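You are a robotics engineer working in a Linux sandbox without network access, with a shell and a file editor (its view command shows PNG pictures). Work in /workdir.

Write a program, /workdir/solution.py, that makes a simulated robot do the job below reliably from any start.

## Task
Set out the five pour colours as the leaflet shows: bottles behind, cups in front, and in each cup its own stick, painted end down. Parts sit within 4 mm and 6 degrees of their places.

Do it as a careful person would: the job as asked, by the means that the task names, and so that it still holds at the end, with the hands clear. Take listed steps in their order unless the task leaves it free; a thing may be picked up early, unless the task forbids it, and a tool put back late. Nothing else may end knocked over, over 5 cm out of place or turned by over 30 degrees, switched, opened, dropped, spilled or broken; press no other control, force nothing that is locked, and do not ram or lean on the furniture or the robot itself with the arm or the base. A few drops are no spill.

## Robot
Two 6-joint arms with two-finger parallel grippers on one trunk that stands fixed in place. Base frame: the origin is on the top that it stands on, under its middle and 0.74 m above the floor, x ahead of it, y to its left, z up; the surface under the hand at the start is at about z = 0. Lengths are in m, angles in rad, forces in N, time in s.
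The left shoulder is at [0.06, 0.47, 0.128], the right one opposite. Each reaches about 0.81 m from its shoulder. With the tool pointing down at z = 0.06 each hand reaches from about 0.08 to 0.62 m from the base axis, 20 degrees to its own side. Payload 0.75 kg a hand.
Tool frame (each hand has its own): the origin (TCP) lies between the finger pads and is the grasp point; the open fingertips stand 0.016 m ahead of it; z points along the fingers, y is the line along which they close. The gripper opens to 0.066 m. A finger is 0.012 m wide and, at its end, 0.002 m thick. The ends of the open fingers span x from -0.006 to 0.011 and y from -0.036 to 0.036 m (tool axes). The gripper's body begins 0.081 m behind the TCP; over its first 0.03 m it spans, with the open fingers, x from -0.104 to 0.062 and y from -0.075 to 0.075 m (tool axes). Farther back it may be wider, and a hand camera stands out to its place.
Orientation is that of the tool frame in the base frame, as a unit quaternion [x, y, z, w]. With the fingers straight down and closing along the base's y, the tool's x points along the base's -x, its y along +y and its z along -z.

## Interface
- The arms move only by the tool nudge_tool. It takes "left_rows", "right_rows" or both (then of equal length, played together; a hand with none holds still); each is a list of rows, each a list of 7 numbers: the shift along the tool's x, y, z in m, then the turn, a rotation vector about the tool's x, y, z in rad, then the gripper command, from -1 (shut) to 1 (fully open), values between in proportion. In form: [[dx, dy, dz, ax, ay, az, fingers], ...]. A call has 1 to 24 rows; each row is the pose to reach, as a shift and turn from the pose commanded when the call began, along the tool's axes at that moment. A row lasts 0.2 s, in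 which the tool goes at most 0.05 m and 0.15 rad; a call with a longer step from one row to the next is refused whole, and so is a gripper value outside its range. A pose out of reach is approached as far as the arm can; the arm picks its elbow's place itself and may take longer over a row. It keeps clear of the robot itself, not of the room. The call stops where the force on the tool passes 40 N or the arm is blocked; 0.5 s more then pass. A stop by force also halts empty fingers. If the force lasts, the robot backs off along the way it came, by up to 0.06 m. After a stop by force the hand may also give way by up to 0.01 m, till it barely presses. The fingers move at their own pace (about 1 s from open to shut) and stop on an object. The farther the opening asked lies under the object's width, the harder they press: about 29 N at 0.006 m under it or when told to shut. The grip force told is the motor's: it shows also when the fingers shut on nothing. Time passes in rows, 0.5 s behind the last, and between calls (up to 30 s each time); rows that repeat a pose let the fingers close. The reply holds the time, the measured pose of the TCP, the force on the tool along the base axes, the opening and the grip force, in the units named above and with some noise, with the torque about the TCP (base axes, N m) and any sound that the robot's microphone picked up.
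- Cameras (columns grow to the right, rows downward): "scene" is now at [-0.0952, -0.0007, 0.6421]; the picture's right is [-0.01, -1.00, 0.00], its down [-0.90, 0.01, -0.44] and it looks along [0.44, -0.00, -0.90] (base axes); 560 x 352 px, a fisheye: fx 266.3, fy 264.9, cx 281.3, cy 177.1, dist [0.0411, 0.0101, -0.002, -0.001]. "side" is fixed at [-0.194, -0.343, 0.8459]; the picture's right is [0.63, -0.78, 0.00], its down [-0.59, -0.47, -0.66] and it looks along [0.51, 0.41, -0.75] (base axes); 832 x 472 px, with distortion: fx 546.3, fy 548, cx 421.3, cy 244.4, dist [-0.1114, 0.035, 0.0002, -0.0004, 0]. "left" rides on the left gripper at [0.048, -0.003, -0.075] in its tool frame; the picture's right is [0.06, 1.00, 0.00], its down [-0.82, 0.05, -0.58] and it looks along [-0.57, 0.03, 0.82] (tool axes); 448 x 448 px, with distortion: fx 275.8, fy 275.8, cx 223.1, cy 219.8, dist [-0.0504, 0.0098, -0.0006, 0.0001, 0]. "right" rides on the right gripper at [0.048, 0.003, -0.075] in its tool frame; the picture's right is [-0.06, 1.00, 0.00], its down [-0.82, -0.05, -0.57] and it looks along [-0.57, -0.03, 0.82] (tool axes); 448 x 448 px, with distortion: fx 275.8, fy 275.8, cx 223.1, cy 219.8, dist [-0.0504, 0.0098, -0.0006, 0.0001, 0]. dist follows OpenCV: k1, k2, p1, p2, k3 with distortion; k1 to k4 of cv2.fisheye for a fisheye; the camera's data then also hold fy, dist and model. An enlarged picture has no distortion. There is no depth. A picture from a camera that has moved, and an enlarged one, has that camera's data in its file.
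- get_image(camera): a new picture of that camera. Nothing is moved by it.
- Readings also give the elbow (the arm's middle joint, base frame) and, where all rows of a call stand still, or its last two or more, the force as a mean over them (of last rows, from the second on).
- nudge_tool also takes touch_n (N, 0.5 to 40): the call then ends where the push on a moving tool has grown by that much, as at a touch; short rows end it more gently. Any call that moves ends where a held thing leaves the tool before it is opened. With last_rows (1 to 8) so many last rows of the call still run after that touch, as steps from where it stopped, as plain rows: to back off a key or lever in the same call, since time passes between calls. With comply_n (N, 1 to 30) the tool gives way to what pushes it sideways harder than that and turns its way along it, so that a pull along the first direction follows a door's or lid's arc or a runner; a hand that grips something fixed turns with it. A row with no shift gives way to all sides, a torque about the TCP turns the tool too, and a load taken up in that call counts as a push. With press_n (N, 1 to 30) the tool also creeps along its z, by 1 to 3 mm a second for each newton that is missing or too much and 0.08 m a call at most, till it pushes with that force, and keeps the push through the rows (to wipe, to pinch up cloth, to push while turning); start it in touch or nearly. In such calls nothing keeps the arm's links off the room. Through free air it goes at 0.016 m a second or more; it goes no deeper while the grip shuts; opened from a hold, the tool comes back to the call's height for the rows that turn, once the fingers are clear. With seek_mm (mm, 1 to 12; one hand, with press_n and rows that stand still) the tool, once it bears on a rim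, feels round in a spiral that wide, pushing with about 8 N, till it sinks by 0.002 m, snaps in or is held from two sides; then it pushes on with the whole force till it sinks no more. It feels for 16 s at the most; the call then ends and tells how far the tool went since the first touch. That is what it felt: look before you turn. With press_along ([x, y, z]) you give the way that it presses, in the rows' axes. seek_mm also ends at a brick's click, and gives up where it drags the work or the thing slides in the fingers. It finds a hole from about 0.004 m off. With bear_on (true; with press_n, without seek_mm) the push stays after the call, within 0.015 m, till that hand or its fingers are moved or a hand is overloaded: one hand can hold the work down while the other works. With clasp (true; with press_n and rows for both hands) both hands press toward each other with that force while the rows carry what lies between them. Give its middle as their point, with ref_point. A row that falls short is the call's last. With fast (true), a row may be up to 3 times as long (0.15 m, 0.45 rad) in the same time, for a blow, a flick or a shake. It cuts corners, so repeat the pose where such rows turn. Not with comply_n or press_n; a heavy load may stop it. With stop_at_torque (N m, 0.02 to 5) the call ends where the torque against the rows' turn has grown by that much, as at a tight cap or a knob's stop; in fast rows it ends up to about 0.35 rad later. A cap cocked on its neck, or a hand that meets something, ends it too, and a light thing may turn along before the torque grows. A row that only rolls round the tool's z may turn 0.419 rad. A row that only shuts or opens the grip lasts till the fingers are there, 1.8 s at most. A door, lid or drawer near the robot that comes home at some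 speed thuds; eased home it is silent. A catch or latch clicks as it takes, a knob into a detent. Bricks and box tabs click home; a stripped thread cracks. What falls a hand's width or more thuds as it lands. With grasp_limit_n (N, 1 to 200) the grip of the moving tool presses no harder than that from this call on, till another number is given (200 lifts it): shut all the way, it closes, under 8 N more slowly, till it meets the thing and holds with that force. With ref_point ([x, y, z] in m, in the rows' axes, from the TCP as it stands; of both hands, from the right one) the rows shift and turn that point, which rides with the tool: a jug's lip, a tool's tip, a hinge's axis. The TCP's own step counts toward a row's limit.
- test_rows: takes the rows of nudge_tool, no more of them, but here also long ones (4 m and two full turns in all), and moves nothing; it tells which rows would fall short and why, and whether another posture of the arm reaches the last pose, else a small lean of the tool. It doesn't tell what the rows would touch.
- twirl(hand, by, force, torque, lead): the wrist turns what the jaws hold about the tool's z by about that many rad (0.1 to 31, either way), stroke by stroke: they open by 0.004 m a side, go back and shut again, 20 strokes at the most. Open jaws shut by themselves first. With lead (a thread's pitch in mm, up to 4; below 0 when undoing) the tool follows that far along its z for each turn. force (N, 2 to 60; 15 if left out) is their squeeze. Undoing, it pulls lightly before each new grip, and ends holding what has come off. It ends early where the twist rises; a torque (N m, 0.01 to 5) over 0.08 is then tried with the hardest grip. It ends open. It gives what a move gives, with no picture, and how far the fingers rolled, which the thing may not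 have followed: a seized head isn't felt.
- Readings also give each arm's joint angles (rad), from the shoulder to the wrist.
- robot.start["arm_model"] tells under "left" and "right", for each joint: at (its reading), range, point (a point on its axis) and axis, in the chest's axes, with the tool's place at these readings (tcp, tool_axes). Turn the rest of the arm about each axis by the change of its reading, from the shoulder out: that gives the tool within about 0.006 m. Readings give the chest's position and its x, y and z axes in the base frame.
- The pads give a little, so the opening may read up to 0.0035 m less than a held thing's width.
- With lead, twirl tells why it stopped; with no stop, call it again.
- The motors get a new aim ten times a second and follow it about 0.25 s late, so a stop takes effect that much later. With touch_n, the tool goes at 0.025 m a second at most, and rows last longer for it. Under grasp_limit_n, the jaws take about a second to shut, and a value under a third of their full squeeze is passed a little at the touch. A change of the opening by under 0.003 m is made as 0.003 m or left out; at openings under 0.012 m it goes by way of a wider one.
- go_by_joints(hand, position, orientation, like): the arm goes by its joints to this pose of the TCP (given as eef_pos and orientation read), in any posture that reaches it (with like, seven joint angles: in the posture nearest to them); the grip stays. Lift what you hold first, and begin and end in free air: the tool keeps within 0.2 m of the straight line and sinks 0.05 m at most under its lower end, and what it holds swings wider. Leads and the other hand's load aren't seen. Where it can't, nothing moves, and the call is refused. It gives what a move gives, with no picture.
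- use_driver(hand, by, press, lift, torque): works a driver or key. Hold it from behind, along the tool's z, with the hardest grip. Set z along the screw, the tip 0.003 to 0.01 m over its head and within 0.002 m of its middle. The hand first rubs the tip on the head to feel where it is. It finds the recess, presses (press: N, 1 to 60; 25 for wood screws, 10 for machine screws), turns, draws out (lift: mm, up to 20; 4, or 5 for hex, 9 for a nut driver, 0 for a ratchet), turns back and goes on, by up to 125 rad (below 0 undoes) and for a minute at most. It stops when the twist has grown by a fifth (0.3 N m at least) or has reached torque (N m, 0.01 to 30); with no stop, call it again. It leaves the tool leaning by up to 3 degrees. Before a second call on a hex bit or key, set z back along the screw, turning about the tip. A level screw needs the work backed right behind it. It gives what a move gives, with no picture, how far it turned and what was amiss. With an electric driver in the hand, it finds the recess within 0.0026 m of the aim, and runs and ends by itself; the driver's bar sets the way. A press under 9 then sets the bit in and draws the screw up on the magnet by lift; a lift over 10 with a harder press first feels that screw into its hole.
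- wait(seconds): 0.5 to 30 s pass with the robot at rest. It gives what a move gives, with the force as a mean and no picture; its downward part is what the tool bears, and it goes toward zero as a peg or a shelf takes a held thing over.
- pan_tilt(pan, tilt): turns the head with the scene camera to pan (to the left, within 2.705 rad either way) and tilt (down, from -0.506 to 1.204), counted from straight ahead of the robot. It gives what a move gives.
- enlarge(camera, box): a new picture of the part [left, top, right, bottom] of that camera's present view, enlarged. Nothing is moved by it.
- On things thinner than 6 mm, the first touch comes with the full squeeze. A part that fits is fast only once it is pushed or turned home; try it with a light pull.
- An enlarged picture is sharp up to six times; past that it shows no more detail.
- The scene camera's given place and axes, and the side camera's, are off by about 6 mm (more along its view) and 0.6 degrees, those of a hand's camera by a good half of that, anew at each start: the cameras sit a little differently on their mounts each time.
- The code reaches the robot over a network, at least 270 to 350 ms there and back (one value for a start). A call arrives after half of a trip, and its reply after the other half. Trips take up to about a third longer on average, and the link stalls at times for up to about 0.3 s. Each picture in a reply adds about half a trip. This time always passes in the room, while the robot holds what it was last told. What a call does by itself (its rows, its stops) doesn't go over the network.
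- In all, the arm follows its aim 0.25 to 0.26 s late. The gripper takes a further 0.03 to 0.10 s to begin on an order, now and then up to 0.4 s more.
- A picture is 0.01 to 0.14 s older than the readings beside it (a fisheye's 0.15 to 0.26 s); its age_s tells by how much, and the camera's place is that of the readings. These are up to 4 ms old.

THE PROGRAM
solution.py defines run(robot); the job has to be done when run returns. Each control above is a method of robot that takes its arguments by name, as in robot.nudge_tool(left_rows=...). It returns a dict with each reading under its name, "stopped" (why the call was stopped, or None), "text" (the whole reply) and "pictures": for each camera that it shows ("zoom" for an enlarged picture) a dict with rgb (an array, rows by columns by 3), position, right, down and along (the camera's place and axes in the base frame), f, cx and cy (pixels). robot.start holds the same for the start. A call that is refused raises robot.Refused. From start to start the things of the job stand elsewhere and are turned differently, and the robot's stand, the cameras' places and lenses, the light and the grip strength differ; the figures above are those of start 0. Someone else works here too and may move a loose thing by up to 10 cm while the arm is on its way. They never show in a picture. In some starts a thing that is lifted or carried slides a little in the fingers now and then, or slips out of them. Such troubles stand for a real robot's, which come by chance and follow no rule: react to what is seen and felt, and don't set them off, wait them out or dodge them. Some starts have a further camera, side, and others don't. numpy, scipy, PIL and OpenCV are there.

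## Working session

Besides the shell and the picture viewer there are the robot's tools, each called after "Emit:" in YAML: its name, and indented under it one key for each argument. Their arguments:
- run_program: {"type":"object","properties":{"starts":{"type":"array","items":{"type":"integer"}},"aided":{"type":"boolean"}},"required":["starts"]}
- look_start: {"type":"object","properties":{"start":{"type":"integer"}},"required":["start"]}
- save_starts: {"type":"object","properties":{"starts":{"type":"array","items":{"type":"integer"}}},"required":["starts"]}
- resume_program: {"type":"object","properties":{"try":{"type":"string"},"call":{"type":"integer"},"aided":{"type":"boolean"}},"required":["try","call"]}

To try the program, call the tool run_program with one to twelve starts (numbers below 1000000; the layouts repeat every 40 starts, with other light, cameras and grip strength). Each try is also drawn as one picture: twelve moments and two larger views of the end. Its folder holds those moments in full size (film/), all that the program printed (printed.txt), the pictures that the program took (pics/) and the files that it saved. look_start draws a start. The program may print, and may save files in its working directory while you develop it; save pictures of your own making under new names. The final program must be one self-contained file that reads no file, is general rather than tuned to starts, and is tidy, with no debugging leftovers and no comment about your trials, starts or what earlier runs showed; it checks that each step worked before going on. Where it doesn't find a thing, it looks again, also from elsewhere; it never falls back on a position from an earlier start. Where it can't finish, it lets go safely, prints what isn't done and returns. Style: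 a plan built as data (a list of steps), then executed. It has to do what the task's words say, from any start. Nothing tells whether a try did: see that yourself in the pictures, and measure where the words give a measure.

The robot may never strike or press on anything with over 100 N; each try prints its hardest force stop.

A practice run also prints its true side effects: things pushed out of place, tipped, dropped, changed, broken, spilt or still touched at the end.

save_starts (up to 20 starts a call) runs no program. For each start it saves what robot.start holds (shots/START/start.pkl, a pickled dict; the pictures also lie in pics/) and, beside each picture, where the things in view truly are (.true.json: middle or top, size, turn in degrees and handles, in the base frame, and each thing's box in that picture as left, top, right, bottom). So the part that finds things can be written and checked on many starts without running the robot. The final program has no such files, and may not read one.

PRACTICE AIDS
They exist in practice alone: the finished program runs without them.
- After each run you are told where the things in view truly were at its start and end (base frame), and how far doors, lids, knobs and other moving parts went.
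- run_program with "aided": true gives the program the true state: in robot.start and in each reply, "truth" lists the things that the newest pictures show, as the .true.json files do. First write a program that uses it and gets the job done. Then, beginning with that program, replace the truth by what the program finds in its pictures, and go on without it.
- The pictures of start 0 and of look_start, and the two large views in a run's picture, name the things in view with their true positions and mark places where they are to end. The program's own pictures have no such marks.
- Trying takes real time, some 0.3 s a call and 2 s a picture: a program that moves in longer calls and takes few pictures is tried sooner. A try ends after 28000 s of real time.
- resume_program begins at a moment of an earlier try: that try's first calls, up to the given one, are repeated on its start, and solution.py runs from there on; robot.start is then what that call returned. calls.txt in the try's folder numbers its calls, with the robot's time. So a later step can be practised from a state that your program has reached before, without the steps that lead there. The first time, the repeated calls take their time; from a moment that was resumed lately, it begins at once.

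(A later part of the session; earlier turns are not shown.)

```bash
cd /workdir/dev; ls; wc -l src/*; cat build.py
```

```text
__pycache__
a1.py
a2.py
a3.py
a4.py
a5.py
a6.py
b1.py
b2.py
b3.py
b4.py
b5.py
ba.py
base0.py
build.py
c1.py
dbg.py
exp1.py
exp2.py
exp3.py
exp4.py
fa.py
ff.py
fits.pkl
fo.py
fol.py
hold.py
hold2.py
hold3.py
hs.py
hs2.py
ic.py
ic2.py
ic3.py
k0.py
lb.py
lo.py
m.png
m2.png
m_bottle.png
m_cup.png
mont.py
off.py
only.py
rh.py
rh2.py
rh3.py
s1.txt
s2.txt
se.py
se2.py
se3.py
shape.py
sim.py
sim2.py
sl.py
sol.py
src
src_020
stats.py
t1.py
tr.py
u.py
v0.py
  175 src/10_base.py
  246 src/20_view.py
  201 src/30_shapes.py
   87 src/40_kinematics.py
  186 src/50_arm.py
  327 src/60_finding.py
  205 src/70_planning.py
  405 src/80_job.py
 1832 total
import glob,sys,os
D='/workdir/dev/'
def source(upto='99'):
    return '\n\n'.join(open(f).read().rstrip('\n')+'\n' for f in sorted(glob.glob(D+'src/*.py')) if os.path.basename(f)[:2]<=upto)
if __name__=='__main__':
    s=source(); open(D+'sol.py','w').write(s)
    if len(sys.argv)>1 and sys.argv[1]=='final': open('/workdir/solution.py','w').write(s)
    elif len(sys.argv)>1: open('/workdir/solution.py','w').write(s+'\n\n'+''.join(open(D+a+'.py').read()+'\n' for a in sys.argv[1:]))
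```

```bash
cd /workdir/dev; cat src/10_base* src/20_view* src/30_shapes*
```

```text
"""Sets out the five pour colours on the tray as the leaflet shows: bottles, then cups, then sticks.

The head camera finds the tray, the leaflet and the things. The tray's rings then serve as a
calibration target for both arms, and every grasp and set-down is aimed by the hand's own camera.
What one arm cannot bring to its place is passed to the other: bottles and cups by way of the
table, sticks from hand to hand.
"""
import heapq
import itertools
from collections import namedtuple

import cv2
import numpy as np
from scipy.optimize import least_squares, linear_sum_assignment
from scipy.spatial.distance import cdist
from scipy.spatial.transform import Rotation

# A paint's tints as hue (degrees), its tolerance and least saturation; the two channels whose contrast shows it.
Paint = namedtuple("Paint", "tints channels")
PAINTS = {
    "copper": Paint([(13, 9, 0.26)], (0, 1)),
    "teal": Paint([(190, 22, 0.22)], (1, 0)),
    "violet": Paint([(261, 22, 0.22)], (2, 1)),
    "berry": Paint([(338, 14, 0.30)], (0, 1)),
    "gold": Paint([(38, 6, 0.57), (28, 7, 0.86)], (1, 2)),
}

# The tray: x to the back, y to the left, origin on the table under its middle.
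PITCH, BOARD_TOP, BOARD_HALF = 0.08, 0.012, (0.067, 0.205)
Ring = namedtuple("Ring", "x inner outer top")
RINGS = {"bottle": Ring(0.036, 0.0185, 0.0218, 0.040), "cup": Ring(-0.036, 0.0251, 0.0285, 0.034)}

# The things: origin at the foot, z along the axis; a stick's x is the normal of its face.
BOTTLE_R, BOTTLE_H, BOTTLE_HEEL, SHOULDER = 0.016, 0.104, 0.002, 0.0793
LABEL_FROM, LABEL_TO, CAP_R, CAP_FROM = 0.0105, 0.0507, 0.013, 0.0842
CUP_FOOT_R, CUP_TOP_R, CUP_RIM_R, CUP_BEAD, CUP_H, CUP_PAINT = 0.020, 0.028, 0.0295, 0.0011, 0.0693, 0.052
STICK_L, STICK_W, STICK_T, STICK_PAINT = 0.114, 0.014, 0.002, 0.062
PAINT_LEVELS = {"bottle": (0.008, 0.065), "cup": (0.028,), "stick": (0.03, 0.045)}
STICK_FOOT_Z, STICK_REST, STICK_LEAN = 0.0044, np.array([0, 0.0222, CUP_H]), np.radians(26)
RACK_TOP, RACK_FLOOR, RACK_HALF = 0.030, 0.006, (0.022, 0.105)

# The gripper, in tool axes: the middle of a pad, and the corners that the hand's camera sees of an open finger.
FULL_OPEN, PAD_X = 0.066, 0.003
FINGER_CORNERS = [(0.0083, 0.033, 0.017), (-0.0018, 0.033, 0.017), (0.0109, 0.045, -0.001), (-0.0137, 0.036, -0.019)]
FINGER_SLICES = [0.017, 0.007, -0.005, -0.019, -0.037, -0.058, -0.08]
GRIPPER_BOXES = [((-0.023, -0.077, -0.105), (0.023, 0.077, -0.077)), ((-0.042, -0.026, -0.14), (0.029, 0.026, -0.083)),
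                 ((-0.113, -0.026, -0.14), (-0.04, 0.026, -0.087)), ((0.022, -0.015, -0.093), (0.064, 0.015, -0.067))]

# The leaflet: origin in the middle of its foot edge. Its pictures show the five places from left to right,
# between the given spots (to the left, up the card).
CARD_HALF, CARD_LENGTH, CARD_LEAN = 0.21, 0.302, np.radians(29.5)
CARD_PLAN = ((-0.0742, 0.047), (-0.1962, 0.0885))
CARD_ROWS = [((-0.0885, 0.059), (-0.1835, 0.059)), ((-0.0885, 0.213), (-0.176, 0.2005)),
             ((0.0395, 0.221), (-0.0475, 0.208)), ((0.044, 0.076), (-0.042, 0.063))]

X, Y, Z = np.eye(3)


class Trouble(Exception):
    """A step did not work out; the message says what was seen or felt."""


# ---------------------------------------------------------------- geometry

def turn(vector):
    return cv2.Rodrigues(np.asarray(vector, float))[0]


def turn_of(R):
    return Rotation.from_matrix(R).as_rotvec()


def about(axis, angles):
    """Rotations about one axis by any number of angles."""
    K, angles = np.cross(np.eye(3), axis), np.asarray(angles, float)[..., None, None]
    return np.eye(3) + np.sin(angles) * K + (1 - np.cos(angles)) * (K @ K)


def pose(position=(0, 0, 0), R=np.eye(3)):
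    T = np.zeros(np.broadcast_shapes(np.shape(position)[:-1], R.shape[:-2]) + (4, 4))
    T[..., :3, :3], T[..., :3, 3], T[..., 3, 3] = R, position, 1
    return T


def inv(T):
    return np.linalg.inv(T)


def apply(T, points):
    """One pose applied to any array of points, or many poses to a list of points."""
    moved = np.asarray(points, float) @ np.swapaxes(T[..., :3, :3], -1, -2)
    return moved + (T[:3, 3] if T.ndim == 2 else T[..., None, :3, 3])


def shifted(T, shift):
    return pose(T[..., :3, 3] + shift, T[..., :3, :3])


def twist(six):
    return pose(six[:3], turn(six[3:]))


def offset(A, B):
    """The shift and the turn, in base axes, that lead from pose A to pose B."""
    return np.concatenate([B[..., :3, 3] - A[..., :3, 3], turn_of((B @ inv(A))[..., :3, :3])], -1)


def between(A, B, share):
    d = offset(A, B) * share
    return pose(A[:3, 3] + d[:3], turn(d[3:]) @ A[:3, :3])


def norm(v):
    return np.linalg.norm(v, axis=-1)


def unit(v):
    return v / (norm(v)[..., None] + 1e-12)


def wrap(angle):
    return (angle + np.pi) % (2 * np.pi) - np.pi


def swing(a, b):
    """The least rotation that takes direction a to direction b."""
    axis = np.cross(a, b)
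    return turn(unit(axis) * np.arctan2(norm(axis), np.dot(a, b)))


def lean_of(T):
    return np.arccos(np.clip(T[..., 2, 2], -1, 1))


def grid(*axes):
    return np.stack(np.meshgrid(*axes, indexing="ij"), -1).reshape(-1, len(axes))


def steps(half, step):
    n = int(np.ceil(half / step - 1e-9))
    return np.arange(-n, n + 1) * step


def circle(z, radius, n=24):
    a = np.arange(n) * 2 * np.pi / n
    return np.stack([radius * np.cos(a), radius * np.sin(a), np.full(n, z)], 1)


# A box or an upright cylinder in the axes T; a cylinder with a wall is a tube.
Solid = namedtuple("Solid", "T half radius wall", defaults=[0.0])


def box(T, centre, half):
    return Solid(T @ pose(centre), np.array(half), 0.0)


def cylinder(T, low, high, radius):
    return Solid(T @ pose([0, 0, (low + high) / 2]), np.array([0, 0, (high - low) / 2]), radius)


def distance(points, solids):
    """Signed distance of points to the nearest solid, for distances up to 0.1 m."""
    flat = points.reshape(-1, 3).astype(np.float32)
    nearest = np.full(len(flat), 0.1, np.float32)
    low, high = flat.min(0), flat.max(0)
    for T, half, radius, wall in solids:
        if norm(np.clip(T[:3, 3], low, high) - T[:3, 3]) > norm(half) + radius + 0.1:
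            continue
        T, half = T.astype(np.float32), half.astype(np.float32)
        x, y, z = np.abs(T[:3, :3].T @ (flat - T[:3, 3]).T) - half[:, None]
        across = np.hypot(np.maximum(x, 0), np.maximum(y, 0)) + np.minimum(np.maximum(x, y), 0) - radius
        across = np.maximum(across, -across - wall) if wall else across
        outside = np.hypot(np.maximum(across, 0), np.maximum(z, 0))
        nearest = np.minimum(nearest, outside + np.minimum(np.maximum(across, z), 0))
    return nearest.reshape(points.shape[:-1])
# ---------------------------------------------------------------- pictures

def sample(image, uv):
    flat = uv.reshape(-1, 2).astype(np.float32)
    padded = np.concatenate([flat, np.zeros((1024 - len(flat) % 1024, 2), np.float32)]).reshape(-1, 1024, 2)
    values = cv2.remap(image, padded, None, cv2.INTER_LINEAR, borderMode=cv2.BORDER_REPLICATE)
    return values.reshape((-1,) + image.shape[2:])[:len(flat)].reshape(uv.shape[:-1] + image.shape[2:])


def ramp(value, middle, width):
    return np.clip(0.5 + (value - middle) / width, 0, 1)


def camera_pose(picture):
    u, _, vt = np.linalg.svd(np.array([picture["right"], picture["down"], picture["along"]], float).T)
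    return pose(picture["position"], u @ vt)


class View:
    """A picture with its lens and pose, white-balanced so that the table is grey 1."""

    def __init__(self, picture, T, white=None):
        self.T = T
        self.f = np.array([picture["f"], picture.get("fy", picture["f"])], float)
        self.c = np.array([picture["cx"], picture["cy"]], float)
        self.lens, self.k = picture.get("model"), picture.get("dist")
        raw = np.asarray(picture["rgb"], np.float32)
        self.size = np.array(raw.shape[1::-1])
        self.white = self.table_colour(raw, white)
        self.rgb = raw / self.white
        self.maps = {}

    @property
    def eye(self):
        return self.T[:3, 3]

    def table_colour(self, raw, otherwise):
        uv = grid(np.arange(4, self.size[0], 8), np.arange(4, self.size[1], 8))
        ray = self.ray(uv)
        spot = self.eye - ray * self.eye[2] / np.minimum(ray[:, 2:], -1e-3)
        colours = raw[uv[:, 1], uv[:, 0]]
        grey = (colours.max(1) > 90) & (colours.min(1) > 0.76 * colours.max(1))
        table = grey & (abs(spot[:, 0] - 0.3) < 0.27) & (abs(spot[:, 1]) < 0.6)
        if table.sum() > 200:
            return np.median(colours[table], 0)
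        if otherwise is not None:
            return otherwise
        return np.median(colours[grey] if grey.any() else colours + 1, 0)

    def bend(self, xy):
        r2, k = (xy ** 2).sum(-1, keepdims=True), self.k
        if self.lens == "fisheye":
            r = np.sqrt(r2) + 1e-12
            t = np.arctan(r)
            return xy / r * t * (1 + k[0] * t ** 2 + k[1] * t ** 4 + k[2] * t ** 6 + k[3] * t ** 8)
        if self.lens is None:
            return xy
        r2, x, y = np.minimum(r2, 3), xy[..., :1], xy[..., 1:]
        skew = [2 * k[2] * x * y + k[3] * (r2 + 2 * x * x), k[2] * (r2 + 2 * y * y) + 2 * k[3] * x * y]
        return xy * (1 + k[0] * r2 + k[1] * r2 ** 2 + k[4] * r2 ** 3) + np.concatenate(skew, -1)

    def px(self, points):
        local = (np.asarray(points, float) - self.eye) @ self.T[:3, :3]
        return self.bend(local[..., :2] / np.maximum(local[..., 2:], 2e-3)) * self.f + self.c

    def ray(self, uv):
        bent = (np.asarray(uv, float) - self.c) / self.f
        xy = bent
        for _ in range(12 if self.lens else 0):
            xy = xy + bent - self.bend(xy)
        return np.concatenate([xy, np.ones_like(xy[..., :1])], -1) @ self.T[:3, :3].T

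    def on_level(self, uv, z):
        ray = self.ray(uv)
        return self.eye + ray * (z - self.eye[2]) / np.minimum(ray[..., 2:], -1e-3)

    def holds(self, uv, margin=3):
        return ((uv >= margin) & (uv <= self.size - 1 - margin)).all(-1)

    def scale(self, point):
        """Pixels to the metre at that point."""
        return self.f[0] / max((point - self.eye) @ self.T[:3, 2], 0.03)

    def map(self, name):
        if name not in self.maps:
            self.maps[name] = self.make_map(name)
        return self.maps[name]

    def make_map(self, name):
        if name == "soft":
            return cv2.GaussianBlur(self.rgb, (0, 0), 0.7)
        soft = self.map("soft")
        if name == "hsv":
            return cv2.cvtColor(soft, cv2.COLOR_RGB2HSV)
        if name == "light":
            return np.log((soft.min(2) + soft.mean(2)) / 2 + 0.13)
        if name == "any":
            return np.log(soft + 0.13) * 0.6
        if name == "dim":
            return -self.map("light")
        if name == "shade":
            return -np.minimum(soft.max(2), 0.7)
        if name == "warm":
            return (soft[..., 0] - soft[..., 2]) / (soft[..., 0] + soft[..., 2] + 0.1)
        if name == "robot":
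            dark = (soft.max(2) < 0.42) & (np.ptp(soft, axis=2) < 0.06)
            dark = cv2.morphologyEx(dark.astype(np.float32), cv2.MORPH_OPEN, np.ones((3, 3)))
            return cv2.dilate(cv2.morphologyEx(dark, cv2.MORPH_CLOSE, np.ones((7, 7))), np.ones((5, 5)))
        high, low = PAINTS[name].channels
        return (soft[..., high] - soft[..., low]) / (soft[..., high] + soft[..., low] + 0.1)

    def tint(self, hue, tolerance, least):
        h, s, v = self.map("hsv").transpose(2, 0, 1)
        near = 1 - ramp(abs((h - hue + 180) % 360 - 180), tolerance, 4)
        return near * ramp(s, least, 0.1) * ramp(s * v, 0.07, 0.04)

    def paint(self, colour):
        """How surely each pixel shows that paint."""
        if ("paint", colour) not in self.maps:
            self.maps["paint", colour] = np.max([self.tint(*tint) for tint in PAINTS[colour].tints], 0)
        return self.maps["paint", colour]

    def ridges(self, width):
        """Bright bands up to that many pixels wide."""
        size = int(2 * width + 5) | 1
        kernel = cv2.getStructuringElement(cv2.MORPH_ELLIPSE, (size, size))
        return np.minimum(cv2.morphologyEx(self.map("light"), cv2.MORPH_TOPHAT, kernel), 0.3) * (1 - self.map("robot"))


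# ---------------------------------------------------------------- fitting outlines to edges

# Points of an outline, its direction there, and the way across it in which the named map falls.
Edge = namedtuple("Edge", "points along across map")


class Fit(namedtuple("Fit", "T information matched visible")):
    @property
    def share(self):
        return self.matched / max(self.visible, 1)


def hoop(z, radius, name, across, eye=None, side=0, n=48):
    """A circle round the axis; across is (outward, upward); side keeps the near (1) or far (-1) part."""
    points = circle(z, radius, n)
    outward = circle(0, 1, n)
    keep = np.ones(n, bool) if not side else side * (outward @ eye - radius) > 0
    return Edge(points[keep], np.cross(Z, outward)[keep], (across[0] * outward + across[1] * Z)[keep], name)


def bead(z, radius, thickness, eye):
    """Both borders of a round-edged rim as seen from the eye."""
    middle = hoop(z, radius, "any", (1, 0))
    across = unit(np.cross(middle.along, eye - middle.points))
    return [middle._replace(points=middle.points + side * thickness * across, across=side * across) for side in (-1, 1)]


def line(start, end, across, name, n=10):
    points = np.linspace(start, end, n)
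    return Edge(points, np.tile(unit(points[-1] - points[0]), (n, 1)), np.tile(across, (n, 1)), name)


def thickened(edge, thickness, eye):
    """The edge of a plate that is thick along x, moved to the face on which it bounds the plate as seen from the eye."""
    behind = np.sign(((eye - edge.points) * edge.across).sum(1) * eye[0])
    return edge._replace(points=edge.points - np.outer(behind, X) * thickness / 2)


def flanks(low, high, name, eye, n=10):
    """The two lines that bound a cone from (z, radius) low to high, as seen from the eye."""
    slope = (high[1] - low[1]) / (high[0] - low[0])
    cosine = (low[1] + slope * (eye[2] - low[0])) / max(norm(eye[:2]), 1e-6)
    if abs(cosine) > 0.9:
        return []
    outward = [turn(Z * (np.arctan2(eye[1], eye[0]) + side * np.arccos(cosine))) @ X for side in (-1, 1)]
    return [line(o * low[1] + Z * low[0], o * high[1] + Z * high[0], o, name, n) for o in outward]


def unblocked(points, eye, solids):
    if not solids or not len(points):
        return np.ones(len(points), bool)
    way = eye - points
    along = np.minimum(np.geomspace(0.004, 0.2, 26), 0.8 * norm(way)[:, None])
    return distance(points[:, None] + along[..., None] * unit(way)[:, None], solids).min(1) > 0


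def project_outline(view, outline, T, solids):
    """The outline's visible points: model points, pixels, image normals and the names of their maps."""
    edges = outline(apply(inv(T), view.eye))
    points, along, across = (np.concatenate([edge[i] for edge in edges]) for i in range(3))
    names = np.concatenate([[edge.map] * len(edge.points) for edge in edges])
    uv = view.px(apply(T, points))
    normal = unit(view.px(apply(T, points + 1e-4 * along)) - uv)[:, ::-1] * [1, -1]
    normal *= np.sign(((view.px(apply(T, points + 1e-4 * across)) - uv) * normal).sum(1, keepdims=True))
    seen = view.holds(uv, 4) & ((sample(view.map("robot"), uv) < 0.2) | np.isin(names, ["any", "dim", "shade"]))
    seen[seen] = unblocked(apply(T, points[seen]), view.eye, solids)
    return points[seen], uv[seen], normal[seen], names[seen]


def fall(view, names, uv, normal, span=0.6):
    """How fast each point's map falls along its normal; uv may hold several places for each point."""
    rate = np.zeros(uv.shape[:-1])
    for name in set(names):
        own = names == name
        step = normal[own, None] * span
        change = sample(view.map(name), uv[own] - step) - sample(view.map(name), uv[own] + step)
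        rate[own] = norm(change) if name == "any" else change
    return rate * view.holds(uv)


def snap(view, outline, guesses, solids=(), span=0.6):
    """The guess at which the outline best lies on edges; the middle one is taken to show what is in sight."""
    points, _, normal, names = project_outline(view, outline, guesses[len(guesses) // 2], solids)
    if len(points) < 8:
        return guesses[len(guesses) // 2]
    uv = view.px(apply(guesses, points)).swapaxes(0, 1)
    return guesses[np.clip(fall(view, names, uv, normal, span), -0.03 * span, 0.1 * span).sum(0).argmax()]


def fit_outline(view, outline, T, frame, spread, solids=(), reaches=(3, 2, 1.5)):
    """Moves the outline onto the picture's edges; spread is the prior's, as shift and turn about frame."""
    start, six, prior = T, np.zeros(6), np.diag(1 / np.square(spread))
    for reach in reaches:
        points, uv, normal, names = project_outline(view, outline, T, solids)
        if len(points) < 8:
            return Fit(T, prior, 0, len(points))
        across = steps(reach + 0.25, 0.25)
        places = uv[:, None] + across[:, None] * normal[:, None]
        beside = normal[:, None, ::-1] * [1, -1]
        rate = sum(fall(view, names, places + side * beside, normal) for side in (-1, 0, 1)) / 3
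        peak = rate[:, 1:-1].argmax(1) + 1
        before, top, after = (rate[np.arange(len(peak)), peak + i] for i in (-1, 0, 1))
        found = uv + normal * (across[peak] + (before - after) / (8 * (before - 2 * top + after) - 1e-9))[:, None]
        strength = np.clip(top / 0.05, 0, 1) ** 2 * (top > 0.012) * (top >= before) * (top >= after)
        found[strength == 0] = uv[strength == 0]

        def miss(motion):
            return ((view.px(apply(frame @ twist(motion) @ inv(frame) @ start, points)) - found) * normal).sum(1)

        for _ in range(4):
            misses = miss(six)
            J = np.stack([(miss(six + d) - misses) / 1e-6 for d in np.eye(6) * 1e-6], 1)
            weight = strength / (1 + (3 * misses / reach) ** 2) * min(1, 40 / (strength.sum() + 1e-6)) / 0.3 ** 2
            information = J.T @ (weight[:, None] * J) + prior
            six = six - np.linalg.solve(information, J.T @ (weight * misses) + prior @ six)
        T = frame @ twist(six) @ inv(frame) @ start
    return Fit(T, information, int(((abs(miss(six)) < 0.9) & (strength > 0)).sum()), len(points))
# ---------------------------------------------------------------- shapes

def socket_centre(kind, column):
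    """In the tray's axes; column 0 is the leftmost."""
    return np.array([RINGS[kind].x, (2 - column) * PITCH, BOARD_TOP])


def tray_outline(_eye):
    edges = []
    for (kind, ring), column in itertools.product(RINGS.items(), range(5)):
        for radius, way in ((ring.inner, -1), (ring.outer, 1)):
            edge = hoop(ring.top - BOARD_TOP, radius, "light", (way, 0), n=36)
            edges.append(edge._replace(points=edge.points + socket_centre(kind, column)))
    return edges


def ring_middles():
    return np.concatenate([circle(ring.top - BOARD_TOP, (ring.inner + ring.outer) / 2, 14) + socket_centre(kind, column)
                           for kind, ring in RINGS.items() for column in range(5)])


def tray_solids(tray, hollow=False):
    rings = [cylinder(tray @ pose(socket_centre(kind, column)), 0, ring.top - BOARD_TOP, ring.outer)
             ._replace(wall=hollow * (ring.outer - ring.inner))
             for kind, ring in RINGS.items() for column in range(5)]
    return rings + [box(tray, Z * BOARD_TOP / 2, [*BOARD_HALF, BOARD_TOP / 2])]


def best_on_rings(view, guesses, rings):
    """The guess of the tray's pose that puts these points of its rings on bright bands."""
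    width = 0.0035 * view.scale(guesses[len(guesses) // 2][:3, 3])
    bands = cv2.GaussianBlur(view.ridges(min(width, 9)), (0, 0), 2) - 0.05 * (1 - view.map("robot"))
    scores = []
    for part in np.array_split(guesses, len(guesses) // 2000 + 1):
        uv = view.px(apply(part, rings))
        scores.append((sample(bands, uv) * view.holds(uv)).sum(1))
    return guesses[np.concatenate(scores).argmax()]


def on_card(spots):
    spots = np.asarray(spots, float)
    return 0.004 * Z + spots[..., :1] * Y + spots[..., 1:] * (turn(Y * CARD_LEAN) @ Z)


def card_outline(_eye):
    edges = []
    for ((left, low), (right, high)), way in ((((CARD_HALF, 0.003), (-CARD_HALF, CARD_LENGTH)), 1), (CARD_PLAN, -1)):
        corners = on_card([(left, low), (right, low), (right, high), (left, high)])
        for start, end in zip(corners, np.roll(corners, -1, 0)):
            outward = unit((start + end) / 2 - corners.mean(0))
            edges.append(line(start + (end - start) / 20, end - (end - start) / 20, way * outward, "light", 9))
    return edges


def card_solids(card):
    leaning = box(card @ pose(R=turn(Y * CARD_LEAN)), [0.03, 0, CARD_LENGTH / 2], [0.03, CARD_HALF, CARD_LENGTH / 2])
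    return [leaning, box(card, [0.16, 0, 0.13], [0.04, CARD_HALF, 0.13])]


def finger_outline(_eye):
    """The edges round the open fingertips as the hand's camera sees them, in tool axes."""
    edges = []
    for side in (-1, 1):
        near, far, top, under = np.array(FINGER_CORNERS) * [1, side, 1]
        edges += [line(near + 0.1 * (top - near), top, X, "shade", 14),
                  line(near + 0.2 * (far - near), near + 0.8 * (far - near), -side * Y, "shade", 8),
                  line(far + 0.1 * (under - far), under, -side * Y, "shade", 14)]
    return edges


def cup_radius(z):
    return CUP_FOOT_R + (CUP_TOP_R - CUP_FOOT_R) * z / CUP_H


def leaning_stick(lean=STICK_LEAN):
    """A stick's pose in its cup as the leaflet draws it: resting on the rim to the left, face up."""
    R = about(X, -lean) @ about(Z, np.pi / 2)
    return pose(STICK_REST - R[..., 2] / R[..., 2, 2:] * (CUP_H - STICK_FOOT_Z), R)


def stick_corners(low, high):
    return grid([-STICK_T / 2, STICK_T / 2], [-STICK_W / 2, STICK_W / 2], [low, high])


class Thing:
    """A bottle, cup or stick: its shape, its colour and where it was last seen."""

    def __init__(self, kind, colour):
        self.kind, self.colour, self.T = kind, colour, None

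    def __str__(self):
        return f"the {self.colour} {self.kind}"

    def solids(self, T=None):
        T = self.T if T is None else T
        if self.kind == "bottle":
            return [cylinder(T, 0, CAP_FROM, BOTTLE_R), cylinder(T, CAP_FROM, BOTTLE_H, CAP_R)]
        if self.kind == "cup":
            return [cylinder(T, 0, CUP_H / 2, cup_radius(CUP_H / 2)), cylinder(T, CUP_H / 2, CUP_H, CUP_RIM_R)]
        return [box(T, [0, 0, STICK_L / 2], [STICK_T / 2, STICK_W / 2, STICK_L / 2])]

    def spheres(self):
        """Rows of centre and radius that fill the thing, in its own axes."""
        if self.kind == "stick":
            return grid([0], [-0.004, 0.004], np.linspace(0.003, STICK_L - 0.003, 15), [0.003])
        levels = ([(z, BOTTLE_R) for z in (0.005, 0.03, 0.055, 0.08)] if self.kind == "bottle"
                  else [(z, cup_radius(z) + 0.001) for z in (0.005, 0.025, 0.045, 0.065)])
        return np.concatenate([np.c_[circle(z, r - 0.005, 8), np.full(8, 0.005)] for z, r in levels])

    def patches(self):
        """Convex parts from foot to top, each with 1 if painted, 0 if not, and None if it may be either."""
        def part(low, high):
            return np.concatenate([circle(*low, 16), circle(*high, 16)])

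        if self.kind == "bottle":
            return [(part((0, BOTTLE_R), (LABEL_FROM, BOTTLE_R)), 1),
                    (part((LABEL_FROM, BOTTLE_R), (LABEL_TO, BOTTLE_R)), 0),
                    (part((LABEL_TO, BOTTLE_R), (SHOULDER, BOTTLE_R)), 1),
                    (part((CAP_FROM, CAP_R), (BOTTLE_H, CAP_R)), 0)]
        if self.kind == "cup":
            return [(part((0, CUP_FOOT_R), (CUP_PAINT, cup_radius(CUP_PAINT))), 1)]
        return [(stick_corners(0, RACK_TOP - RACK_FLOOR), None), (stick_corners(RACK_TOP - RACK_FLOOR, STICK_PAINT), 1)]

    def outline(self, eye):
        paint = self.colour
        if self.kind == "bottle":
            if eye[2] - BOTTLE_H > 0.3 * norm(eye[:2]):
                top = [hoop(SHOULDER, BOTTLE_R, paint, (1, 0), eye, -1),
                       hoop(BOTTLE_H - 0.0005, CAP_R, "dim", (1, 0), eye, -1)]
            else:
                top = [hoop(BOTTLE_H - 0.0005, CAP_R, "any", (0, 1), eye, 1),
                       *flanks((CAP_FROM + 0.002, CAP_R), (BOTTLE_H - 0.002, CAP_R), "any", eye, 6)]
            return [*top, hoop(BOTTLE_HEEL, BOTTLE_R, paint, (0, -1), eye, 1),
                    hoop(LABEL_FROM, BOTTLE_R, "light", (0, -1), eye, 1),
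                    hoop(LABEL_TO, BOTTLE_R, "light", (0, 1), eye, 1),
                    hoop(CAP_FROM, CAP_R, paint, (0, 1), eye, 1),
                    *flanks((LABEL_FROM + 0.002, BOTTLE_R), (LABEL_TO - 0.002, BOTTLE_R), "warm", eye),
                    *flanks((LABEL_TO + 0.002, BOTTLE_R), (SHOULDER - 0.002, BOTTLE_R), paint, eye)]
        if self.kind == "cup":
            sides = flanks((0.004, cup_radius(0.004)), (0.04, cup_radius(0.04)), "any", eye, 5)
            foot = [hoop(0.001, CUP_FOOT_R, name, (1, 0), eye, 1) for name in (paint, "light") if sides]
            return bead(CUP_H, CUP_RIM_R - CUP_BEAD, CUP_BEAD, eye) + sides + foot
        edges = []
        for side in (-1, 1):
            y = side * STICK_W / 2
            edges += [line([0, y, 0.008], [0, y, STICK_PAINT - 0.008], side * Y, "any", 16),
                      line([0, y, STICK_PAINT + 0.008], [0, y, STICK_L - 0.008], side * Y, "any", 12)]
        outward = np.array([[0, np.cos(a), np.sin(a)] for a in np.linspace(0.4, np.pi - 0.4, 9)])
        top, tip = outward * STICK_W / 2 + Z * (STICK_L - STICK_W / 2), (Z - outward) * STICK_W / 2
        edges += [Edge(top, np.cross(X, outward), outward, "any"), Edge(tip, np.cross(X, outward), -outward, "any")]
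        return [thickened(edge, STICK_T, eye) for edge in edges]

    def lying(self):
        """Its pose when it lies on the table with its top toward x."""
        if self.kind == "cup":
            taper = np.arctan2(CUP_RIM_R - CUP_FOOT_R, CUP_H)
            return pose(Z * CUP_FOOT_R * np.cos(taper), turn(Y * (np.pi / 2 - taper)))
        return pose(Z * (BOTTLE_R if self.kind == "bottle" else STICK_T / 2), turn(Y * np.pi / 2))

    def own_blockers(self, T):
        """The cap hides part of a bottle's own outline."""
        return [cylinder(T, CAP_FROM + 0.002, BOTTLE_H - 0.001, CAP_R - 0.0005)] if self.kind == "bottle" else []


def silhouettes(view, solids):
    """0 in the pixels that these solids cover, else 1."""
    mask = np.ones(view.size[::-1], np.float32)
    for T, half, radius, _ in solids:
        if 0.04 < (T[:3, 3] - view.eye) @ view.T[:3, 2]:
            shell = (grid(*np.c_[-half, half])[:, None] + circle(0, radius, 12)).reshape(-1, 3)
            hull = cv2.convexHull(view.px(apply(T, shell)).astype(np.float32))[:, 0]
            cv2.fillConvexPoly(mask, np.round(np.clip(hull, -4000, 4000)).astype(np.int32), 0.0)
    return mask


def uncovered(view, solids, point):
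    """Marks the pixels in which neither the robot nor one of these solids stands before that point."""
    nearer = [solid for solid in solids if norm(solid.T[:3, 3] - view.eye) < norm(point - view.eye)]
    return (1 - view.map("robot")) * silhouettes(view, nearer)


def likeness(view, thing, T, mask, paint=None):
    """Overlap (0 to 1) of the thing's paint, were it at T, with that paint in the picture; and the share in sight."""
    patches = thing.patches()[::1 if apply(inv(T), view.eye)[2] > 0.05 else -1]
    hulls = [(cv2.convexHull(view.px(apply(T, points)).astype(np.float32))[:, 0], kind) for points, kind in patches]
    corners = np.concatenate([hull for hull, _ in hulls])
    border = 0.008 * view.scale(T[:3, 3])
    low, high = np.floor(corners.min(0) - border).astype(int), np.ceil(corners.max(0) + border).astype(int)
    start, end = np.maximum(low, 0), np.minimum(high, view.size)
    if (end <= start).any() or (high - low).max() > 2 * view.size.max():
        return 0.0, 0.0
    drawn = np.zeros((high - low)[::-1], np.uint8)
    for hull, kind in hulls:
        cv2.fillConvexPoly(drawn, np.round((hull - low) * 16).astype(np.int32), 2 if kind is None else kind, shift=4)
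    whole = (drawn == 1).sum()
    drawn = drawn[start[1] - low[1]:end[1] - low[1], start[0] - low[0]:end[0] - low[0]]
    window = np.s_[start[1]:end[1], start[0]:end[0]]
    paint, painted = (view.paint(thing.colour) if paint is None else paint)[window], drawn == 1
    counts = (drawn < 2) * np.maximum(mask[window], paint)
    union = (counts * np.maximum(paint, painted)).sum()
    return (counts * paint * painted).sum() / (union + 0.1 * whole + 1), (counts * painted).sum() / (whole + 1)
```

```bash
cd /workdir/dev; cat src/40_* src/50_*
```

```text
# ---------------------------------------------------------------- the arms' build

SHOULDERS = {"left": np.array([0.06, 0.47, 0.128]), "right": np.array([0.06, -0.47, 0.128])}
UPPER_ARM, FOREARM, HAND = np.array([0.05955, 0, 0.3]), 0.3, 0.1998
TOOL_AXES = np.array([[0, 0, 1.0], [0, 1, 0], [-1, 0, 0]])
DOWN = np.diag([-1.0, 1, -1])
JOINT_RANGES = np.array([[-2.4, -1.7, 0.45, -2.3, 0.3, -2.85], [2.4, 1.12, 2.95, 2.3, 2.08, 2.85]])
JOINT_LEVERS = np.array([0.5, 0.5, 0.4, 0.25, 0.25, 0.2])


def chain(side, q):
    """Elbow, wrist and the tool's pose, for any number of postures."""
    upper = about(Z, q[..., 0]) @ about(Y, q[..., 1])
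    fore = upper @ about(Y, q[..., 2] - np.pi / 2)
    hand = fore @ about(X, q[..., 3]) @ about(Y, q[..., 4]) @ about(X, q[..., 5])
    elbow = SHOULDERS[side] + upper @ UPPER_ARM
    wrist = elbow + FOREARM * fore[..., 0]
    return elbow, wrist, pose(wrist + HAND * hand[..., 0], hand @ TOOL_AXES)


def posture(side, T):
    """The joint angles, elbow up, for any number of tool poses; out of reach, the elbow comes out straight."""
    x, y, z = np.moveaxis(T[..., :3, 3] - HAND * T[..., :3, 2] - SHOULDERS[side], -1, 0)
    upper, crook = norm(UPPER_ARM), np.arctan2(UPPER_ARM[0], UPPER_ARM[2])
    bend = np.arccos(np.clip((x * x + y * y + z * z - upper ** 2 - FOREARM ** 2) / (2 * upper * FOREARM), -1, 1))
    waist, elbow = np.arctan2(y, x), bend + crook
    shoulder = np.arctan2(np.hypot(x, y), z) - np.arctan2(FOREARM * np.sin(bend), upper + FOREARM * np.cos(bend)) - crook
    W = about(Y, np.pi / 2 - shoulder - elbow) @ about(Z, -waist) @ T[..., :3, :3] @ TOOL_AXES.T
    wrist = [np.arctan2(W[..., 1, 0], -W[..., 2, 0]), np.arccos(np.clip(W[..., 0, 0], -1, 1)),
             np.arctan2(W[..., 0, 1], W[..., 0, 2])]
    return np.stack([waist, shoulder, elbow, *wrist], -1)


def leeway(q):
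    """How far each posture is from the ends of the joints' ranges; negative beyond them."""
    return np.minimum(q - JOINT_RANGES[0], JOINT_RANGES[1] - q).min(-1)


def joint_line(a, b, step):
    n = int(np.ceil(norm((b - a) * JOINT_LEVERS) / step)) + 1
    return np.linspace(a, b, n + 1)[1:]


def finger_solids(T, opening):
    solids = []
    for side, (tip, root) in itertools.product((-1, 1), zip(FINGER_SLICES, FINGER_SLICES[1:])):
        back = FINGER_SLICES[0] - (tip + root) / 2
        width, thickness = min(0.0052 + 0.31 * back, 0.026), min(0.0015 + 0.18 * back, 0.013)
        centre = [PAD_X, side * (opening / 2 + thickness), (tip + root) / 2]
        solids.append(box(T, centre, [width, thickness, (tip - root) / 2]))
    return solids


def gripper_solids(T, opening):
    body = [box(T, (np.array(low) + high) / 2, (np.array(high) - low) / 2) for low, high in GRIPPER_BOXES]
    return finger_solids(T, opening) + body


def filling(solids):
    """Rows of centre and radius of spheres that fill these boxes."""
    rows = []
    for T, half, *_ in solids:
        radius = min(0.012, half.min())
        counts = np.ceil(2 * (half - radius) / max(1.6 * radius, 0.006)).astype(int) + 1
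        centres = grid(*(np.linspace(-h, h, n) for h, n in zip(half - radius, counts)))
        rows.append(np.c_[apply(T, centres), np.full(len(centres), radius + 0.0005)])
    return np.concatenate(rows)


def hand_spheres(opening):
    return np.r_[filling(gripper_solids(np.eye(4), opening)), grid([0], [0], [-0.16, -0.2], [0.038])]


def rod(start, end, radius):
    return cylinder(pose(start, swing(Z, unit(end - start))), -radius / 2, norm(end - start) + radius / 2, radius)


def plinth(side):
    T = pose(SHOULDERS[side] * [1, 1, 0])
    return [cylinder(T, 0, 0.025, 0.108), cylinder(T, 0, 0.16, 0.07)]


def guard_gap(side, T):
    """How far the hand, at its reading T, is from where the robot stops it short of the arm's own plinth."""
    points = apply(T, [[0, -0.03, -0.05], [0, 0.03, -0.05], [0, 0, -0.15], [0, 0, -0.2]]) - SHOULDERS[side] * [1, 1, 0]
    points[..., 2] -= np.clip(points[..., 2], 0, 0.08)
    return norm(points).min(-1) - 0.142
# ---------------------------------------------------------------- an arm

# Spread of the faults that set the true tool off its reading: base pose, joint zeros, tool pose.
FAULT_SPREAD = np.array([12, 12, 8, 10, 10, 15, 12, 12, 12, 60, 60, 60, 1.5, 1.5, 3, 5, 5, 5]) * 1e-3
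Sighting = namedtuple("Sighting", "q camera covariance")


def slack(side, q):
    """Command less reading at which each joint comes to rest in that posture, going down and going up."""
    elbow, wrist, T = chain(side, q)
    lever = norm((elbow / 4 + wrist / 2 + T[:3, 3] / 4 - SHOULDERS[side])[:2])
    return np.array([[-2.3, 1.5 - 85 * lever, -16, -3, -3, -2.8], [2.4, 3.1 - 20 * lever, -3, 2, 1.5, 2.8]]) * 1e-3


class Arm:
    """Moves in true poses: it learns its faults from sightings of the tray and leads its joints by their slack."""

    def __init__(self, robot, side):
        self.robot, self.side = robot, side
        self.faults, self.sightings, self.mishaps = np.zeros(18), [], []
        self.opening, self.load, self.hold, self.how = FULL_OPEN, None, None, None
        self.note(robot.start)
        self.command, self.anchored, self.white = self.reading, False, None
        self.mount = inv(self.reading) @ camera_pose(robot.start["pictures"][side])

    def note(self, reply):
        R = Rotation.from_quat(reply[f"{self.side}_orientation"]).as_matrix()
        self.reading = pose(reply[f"{self.side}_eef_pos"], R)
        self.q = posture(self.side, self.reading)
        self.width = reply[f"{self.side}_grip_width"]

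    def pose_at(self, q, faults=None):
        base, zeros, tool = np.split(self.faults if faults is None else faults, 3)
        return twist(base) @ chain(self.side, q + zeros)[2] @ twist(tool)

    def joints_for(self, T):
        base, zeros, tool = np.split(self.faults, 3)
        return posture(self.side, inv(twist(base)) @ T @ inv(twist(tool))) - zeros

    @property
    def T(self):
        return self.pose_at(self.q)

    def solids(self, loaded=True):
        (elbow, wrist, _), T = chain(self.side, self.q), self.T
        links = [rod(SHOULDERS[self.side], elbow, 0.05), rod(elbow, wrist, 0.035), cylinder(T, -0.23, -0.135, 0.037)]
        return links + gripper_solids(T, self.width) + (self.load.solids(T @ self.hold) if self.load and loaded else [])

    def spheres(self):
        """The hand and what it holds, in tool axes."""
        parts = [hand_spheres(max(self.width, self.opening))]
        if self.load:
            held = self.load.spheres()
            parts.append(np.c_[apply(self.hold, held[:, :3]), held[:, 3]])
        return np.concatenate(parts)

    def clearance(self, q, spheres, solids):
        """The gap that hand and forearm keep in each of these postures."""
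        elbow, wrist, reading = chain(self.side, q)
        forearm = np.linspace(elbow, wrist, 7, axis=-2)
        hand = distance(apply(self.pose_at(q), spheres[:, :3]), solids + plinth(self.side)) - spheres[:, 3]
        return np.min([hand.min(-1), distance(forearm, solids).min(-1) - 0.04, guard_gap(self.side, reading)], 0)

    # ---- moving

    def anchor(self):
        """Rows count from the commanded pose, which is known again after a move by joints."""
        T = chain(self.side, self.q + slack(self.side, self.q).mean(0))[2]
        try:
            self.note(self.robot.go_by_joints(hand=self.side, position=T[:3, 3].tolist(),
                                              orientation=Rotation.from_matrix(T[:3, :3]).as_quat().tolist()))
            self.command, self.anchored = T, True
        except self.robot.Refused:
            pass

    def send(self, commands, **options):
        poses = [self.command]
        for T in commands:
            start, step = poses[-1], offset(poses[-1], T)
            parts = int(max(norm(step[:3]) / 0.048, norm(step[3:]) / 0.125)) + 1
            poses += [between(start, T, (i + 1) / parts) for i in range(parts)]
        for batch in np.array_split(np.array(poses[1:]), (len(poses) + 14) // 16):
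            local = inv(self.command) @ batch
            fingers = np.full(len(batch), np.clip(2 * self.opening / FULL_OPEN - 1, -1, 1))
            rows = np.c_[local[:, :3, 3], turn_of(local[:, :3, :3]), fingers]
            reply = self.robot.nudge_tool(**{f"{self.side}_rows": rows.tolist()}, **options)
            self.note(reply)
            self.command = batch[-1]
            if reply["stopped"] or "out of reach" in reply["text"]:
                self.command, self.anchored = self.reading, False
                raise Trouble(f"the {self.side} arm stopped: {reply['stopped'] or 'the pose is out of its reach'}")

    def follow(self, path):
        """Goes through these postures, with each joint's command ahead of it by its slack."""
        if not self.anchored:
            self.anchor()
        at, aim, aims = self.q, posture(self.side, self.command), []
        for goal in path:
            down, up = slack(self.side, goal)
            moving, lead = abs(goal - at) > 0.0004, np.where(goal > at, up, down)
            if not aims:
                aims.append(np.where(moving, at + lead, aim))
            at, aim = np.where(moving, goal, at), np.where(moving, goal + lead, aim)
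            aims.append(aim)
        self.send(chain(self.side, np.array(aims + [aim]))[2])
        self.anchored = self.anchored and norm((self.q - path[-1]) * JOINT_LEVERS) < 0.008

    def glide(self, *poses):
        """Goes from one pose to the next in straight lines."""
        way = []
        for start, end in zip([self.T, *poses], poses):
            gap = offset(start, end)
            n = int(max(norm(gap[:3]) / 0.007, norm(gap[3:]) / 0.06)) + 1
            way += [between(start, end, (i + 1) / n) for i in range(n)]
        path = self.joints_for(np.array(way))
        if leeway(path).min() < min(-0.1, leeway(self.q) - 0.01):
            raise Trouble(f"the {self.side} arm is at the end of its reach")
        self.follow(path)

    def miss(self, T, point=np.zeros(3)):
        """How far that point of the tool is from where T would have it."""
        return apply(T, point) - apply(self.T, point)

    def settle(self, T, onward, tolerance, point=np.zeros(3)):
        """Takes up what is left of the miss; along the direction onward, twice the tolerance will do."""
        goal = aim = self.joints_for(T)
        for _ in range(3):
            miss = self.miss(T, point)
            if norm(np.cross(miss, unit(onward))) < tolerance and norm(miss) < 2 * tolerance:
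                return
            aim = aim + (goal - self.q) / 3
            self.follow([aim])

    def set_fingers(self, opening, **options):
        self.opening = opening
        self.send([self.command], **options)

    def pinch(self, down, squeeze):
        """Feels along that direction till the fingertips bear lightly, and shuts them there."""
        feel = dict(press_n=4, press_along=(down @ self.command[:3, :3]).tolist())
        self.send([self.command] * 6, **feel)
        self.set_fingers(0, grasp_limit_n=squeeze)
        self.anchored = False

    # ---- seeing

    def look(self):
        view = View(self.robot.get_image(camera=self.side)["pictures"][self.side], self.T @ self.mount, self.white)
        self.white = view.white
        return view

    def find_fingers(self, view):
        """Sets the camera's mount by the open fingertips in its picture."""
        view.T = self.mount
        shifts = grid(steps(0.013, 0.0006), steps(0.013, 0.0006), steps(0.018, 0.002)) @ self.mount[:3, :3].T
        T = snap(view, finger_outline, pose(shifts), span=1.5)
        fit = fit_outline(view, finger_outline, T, pose(view.eye), [0.005] * 3 + [0.006] * 3, reaches=(8, 5, 3, 2, 1.5))
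        if fit.share > 0.85:
            self.mount = inv(fit.T) @ self.mount
        view.T = self.T @ self.mount
        return fit.share > 0.85

    def learn(self, view, tray, solids):
        """Refits the arm's faults with this picture of the tray; tells whether the tray was recognised."""
        doubt = [0.2, 0.06, 0.04, 0.03, 0.016][min(len(self.sightings), 4)]
        hand = pose(self.T[:3, 3])
        swings = Rotation.from_rotvec(grid(*[steps(doubt, min(doubt / 4, 0.016))] * 3)).as_matrix()
        guesses = hand @ pose(R=swings) @ inv(hand) @ tray
        rings = ring_middles()
        rings = rings[unblocked(apply(tray, rings), view.eye, solids)]
        fit = fit_outline(view, tray_outline, best_on_rings(view, guesses, rings), hand,
                          [0.01] * 3 + [0.04] * 3, solids, reaches=(7, 5, 3, 2, 1.5))
        if fit.matched < 70 or fit.share < 0.55:
            return False
        self.sightings.append(Sighting(self.q, tray @ inv(fit.T) @ view.T, inv(fit.information)))
        q, cameras, covariances = (np.array(column) for column in zip(*self.sightings))
        noise = np.diag(np.square([0.0005] * 3 + [0.002] * 3)) * np.r_[np.ones(len(q) - 1), 0.04][:, None, None]
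        weights = inv(np.linalg.cholesky(covariances + noise))

        def misses(scaled):
            gaps = offset(self.pose_at(q, scaled * FAULT_SPREAD), cameras @ inv(self.mount))
            return np.r_[(weights @ gaps[..., None]).ravel(), scaled]

        self.faults = least_squares(misses, self.faults / FAULT_SPREAD, loss="soft_l1", f_scale=2.5).x * FAULT_SPREAD
        view.T = self.T @ self.mount
        return True
```

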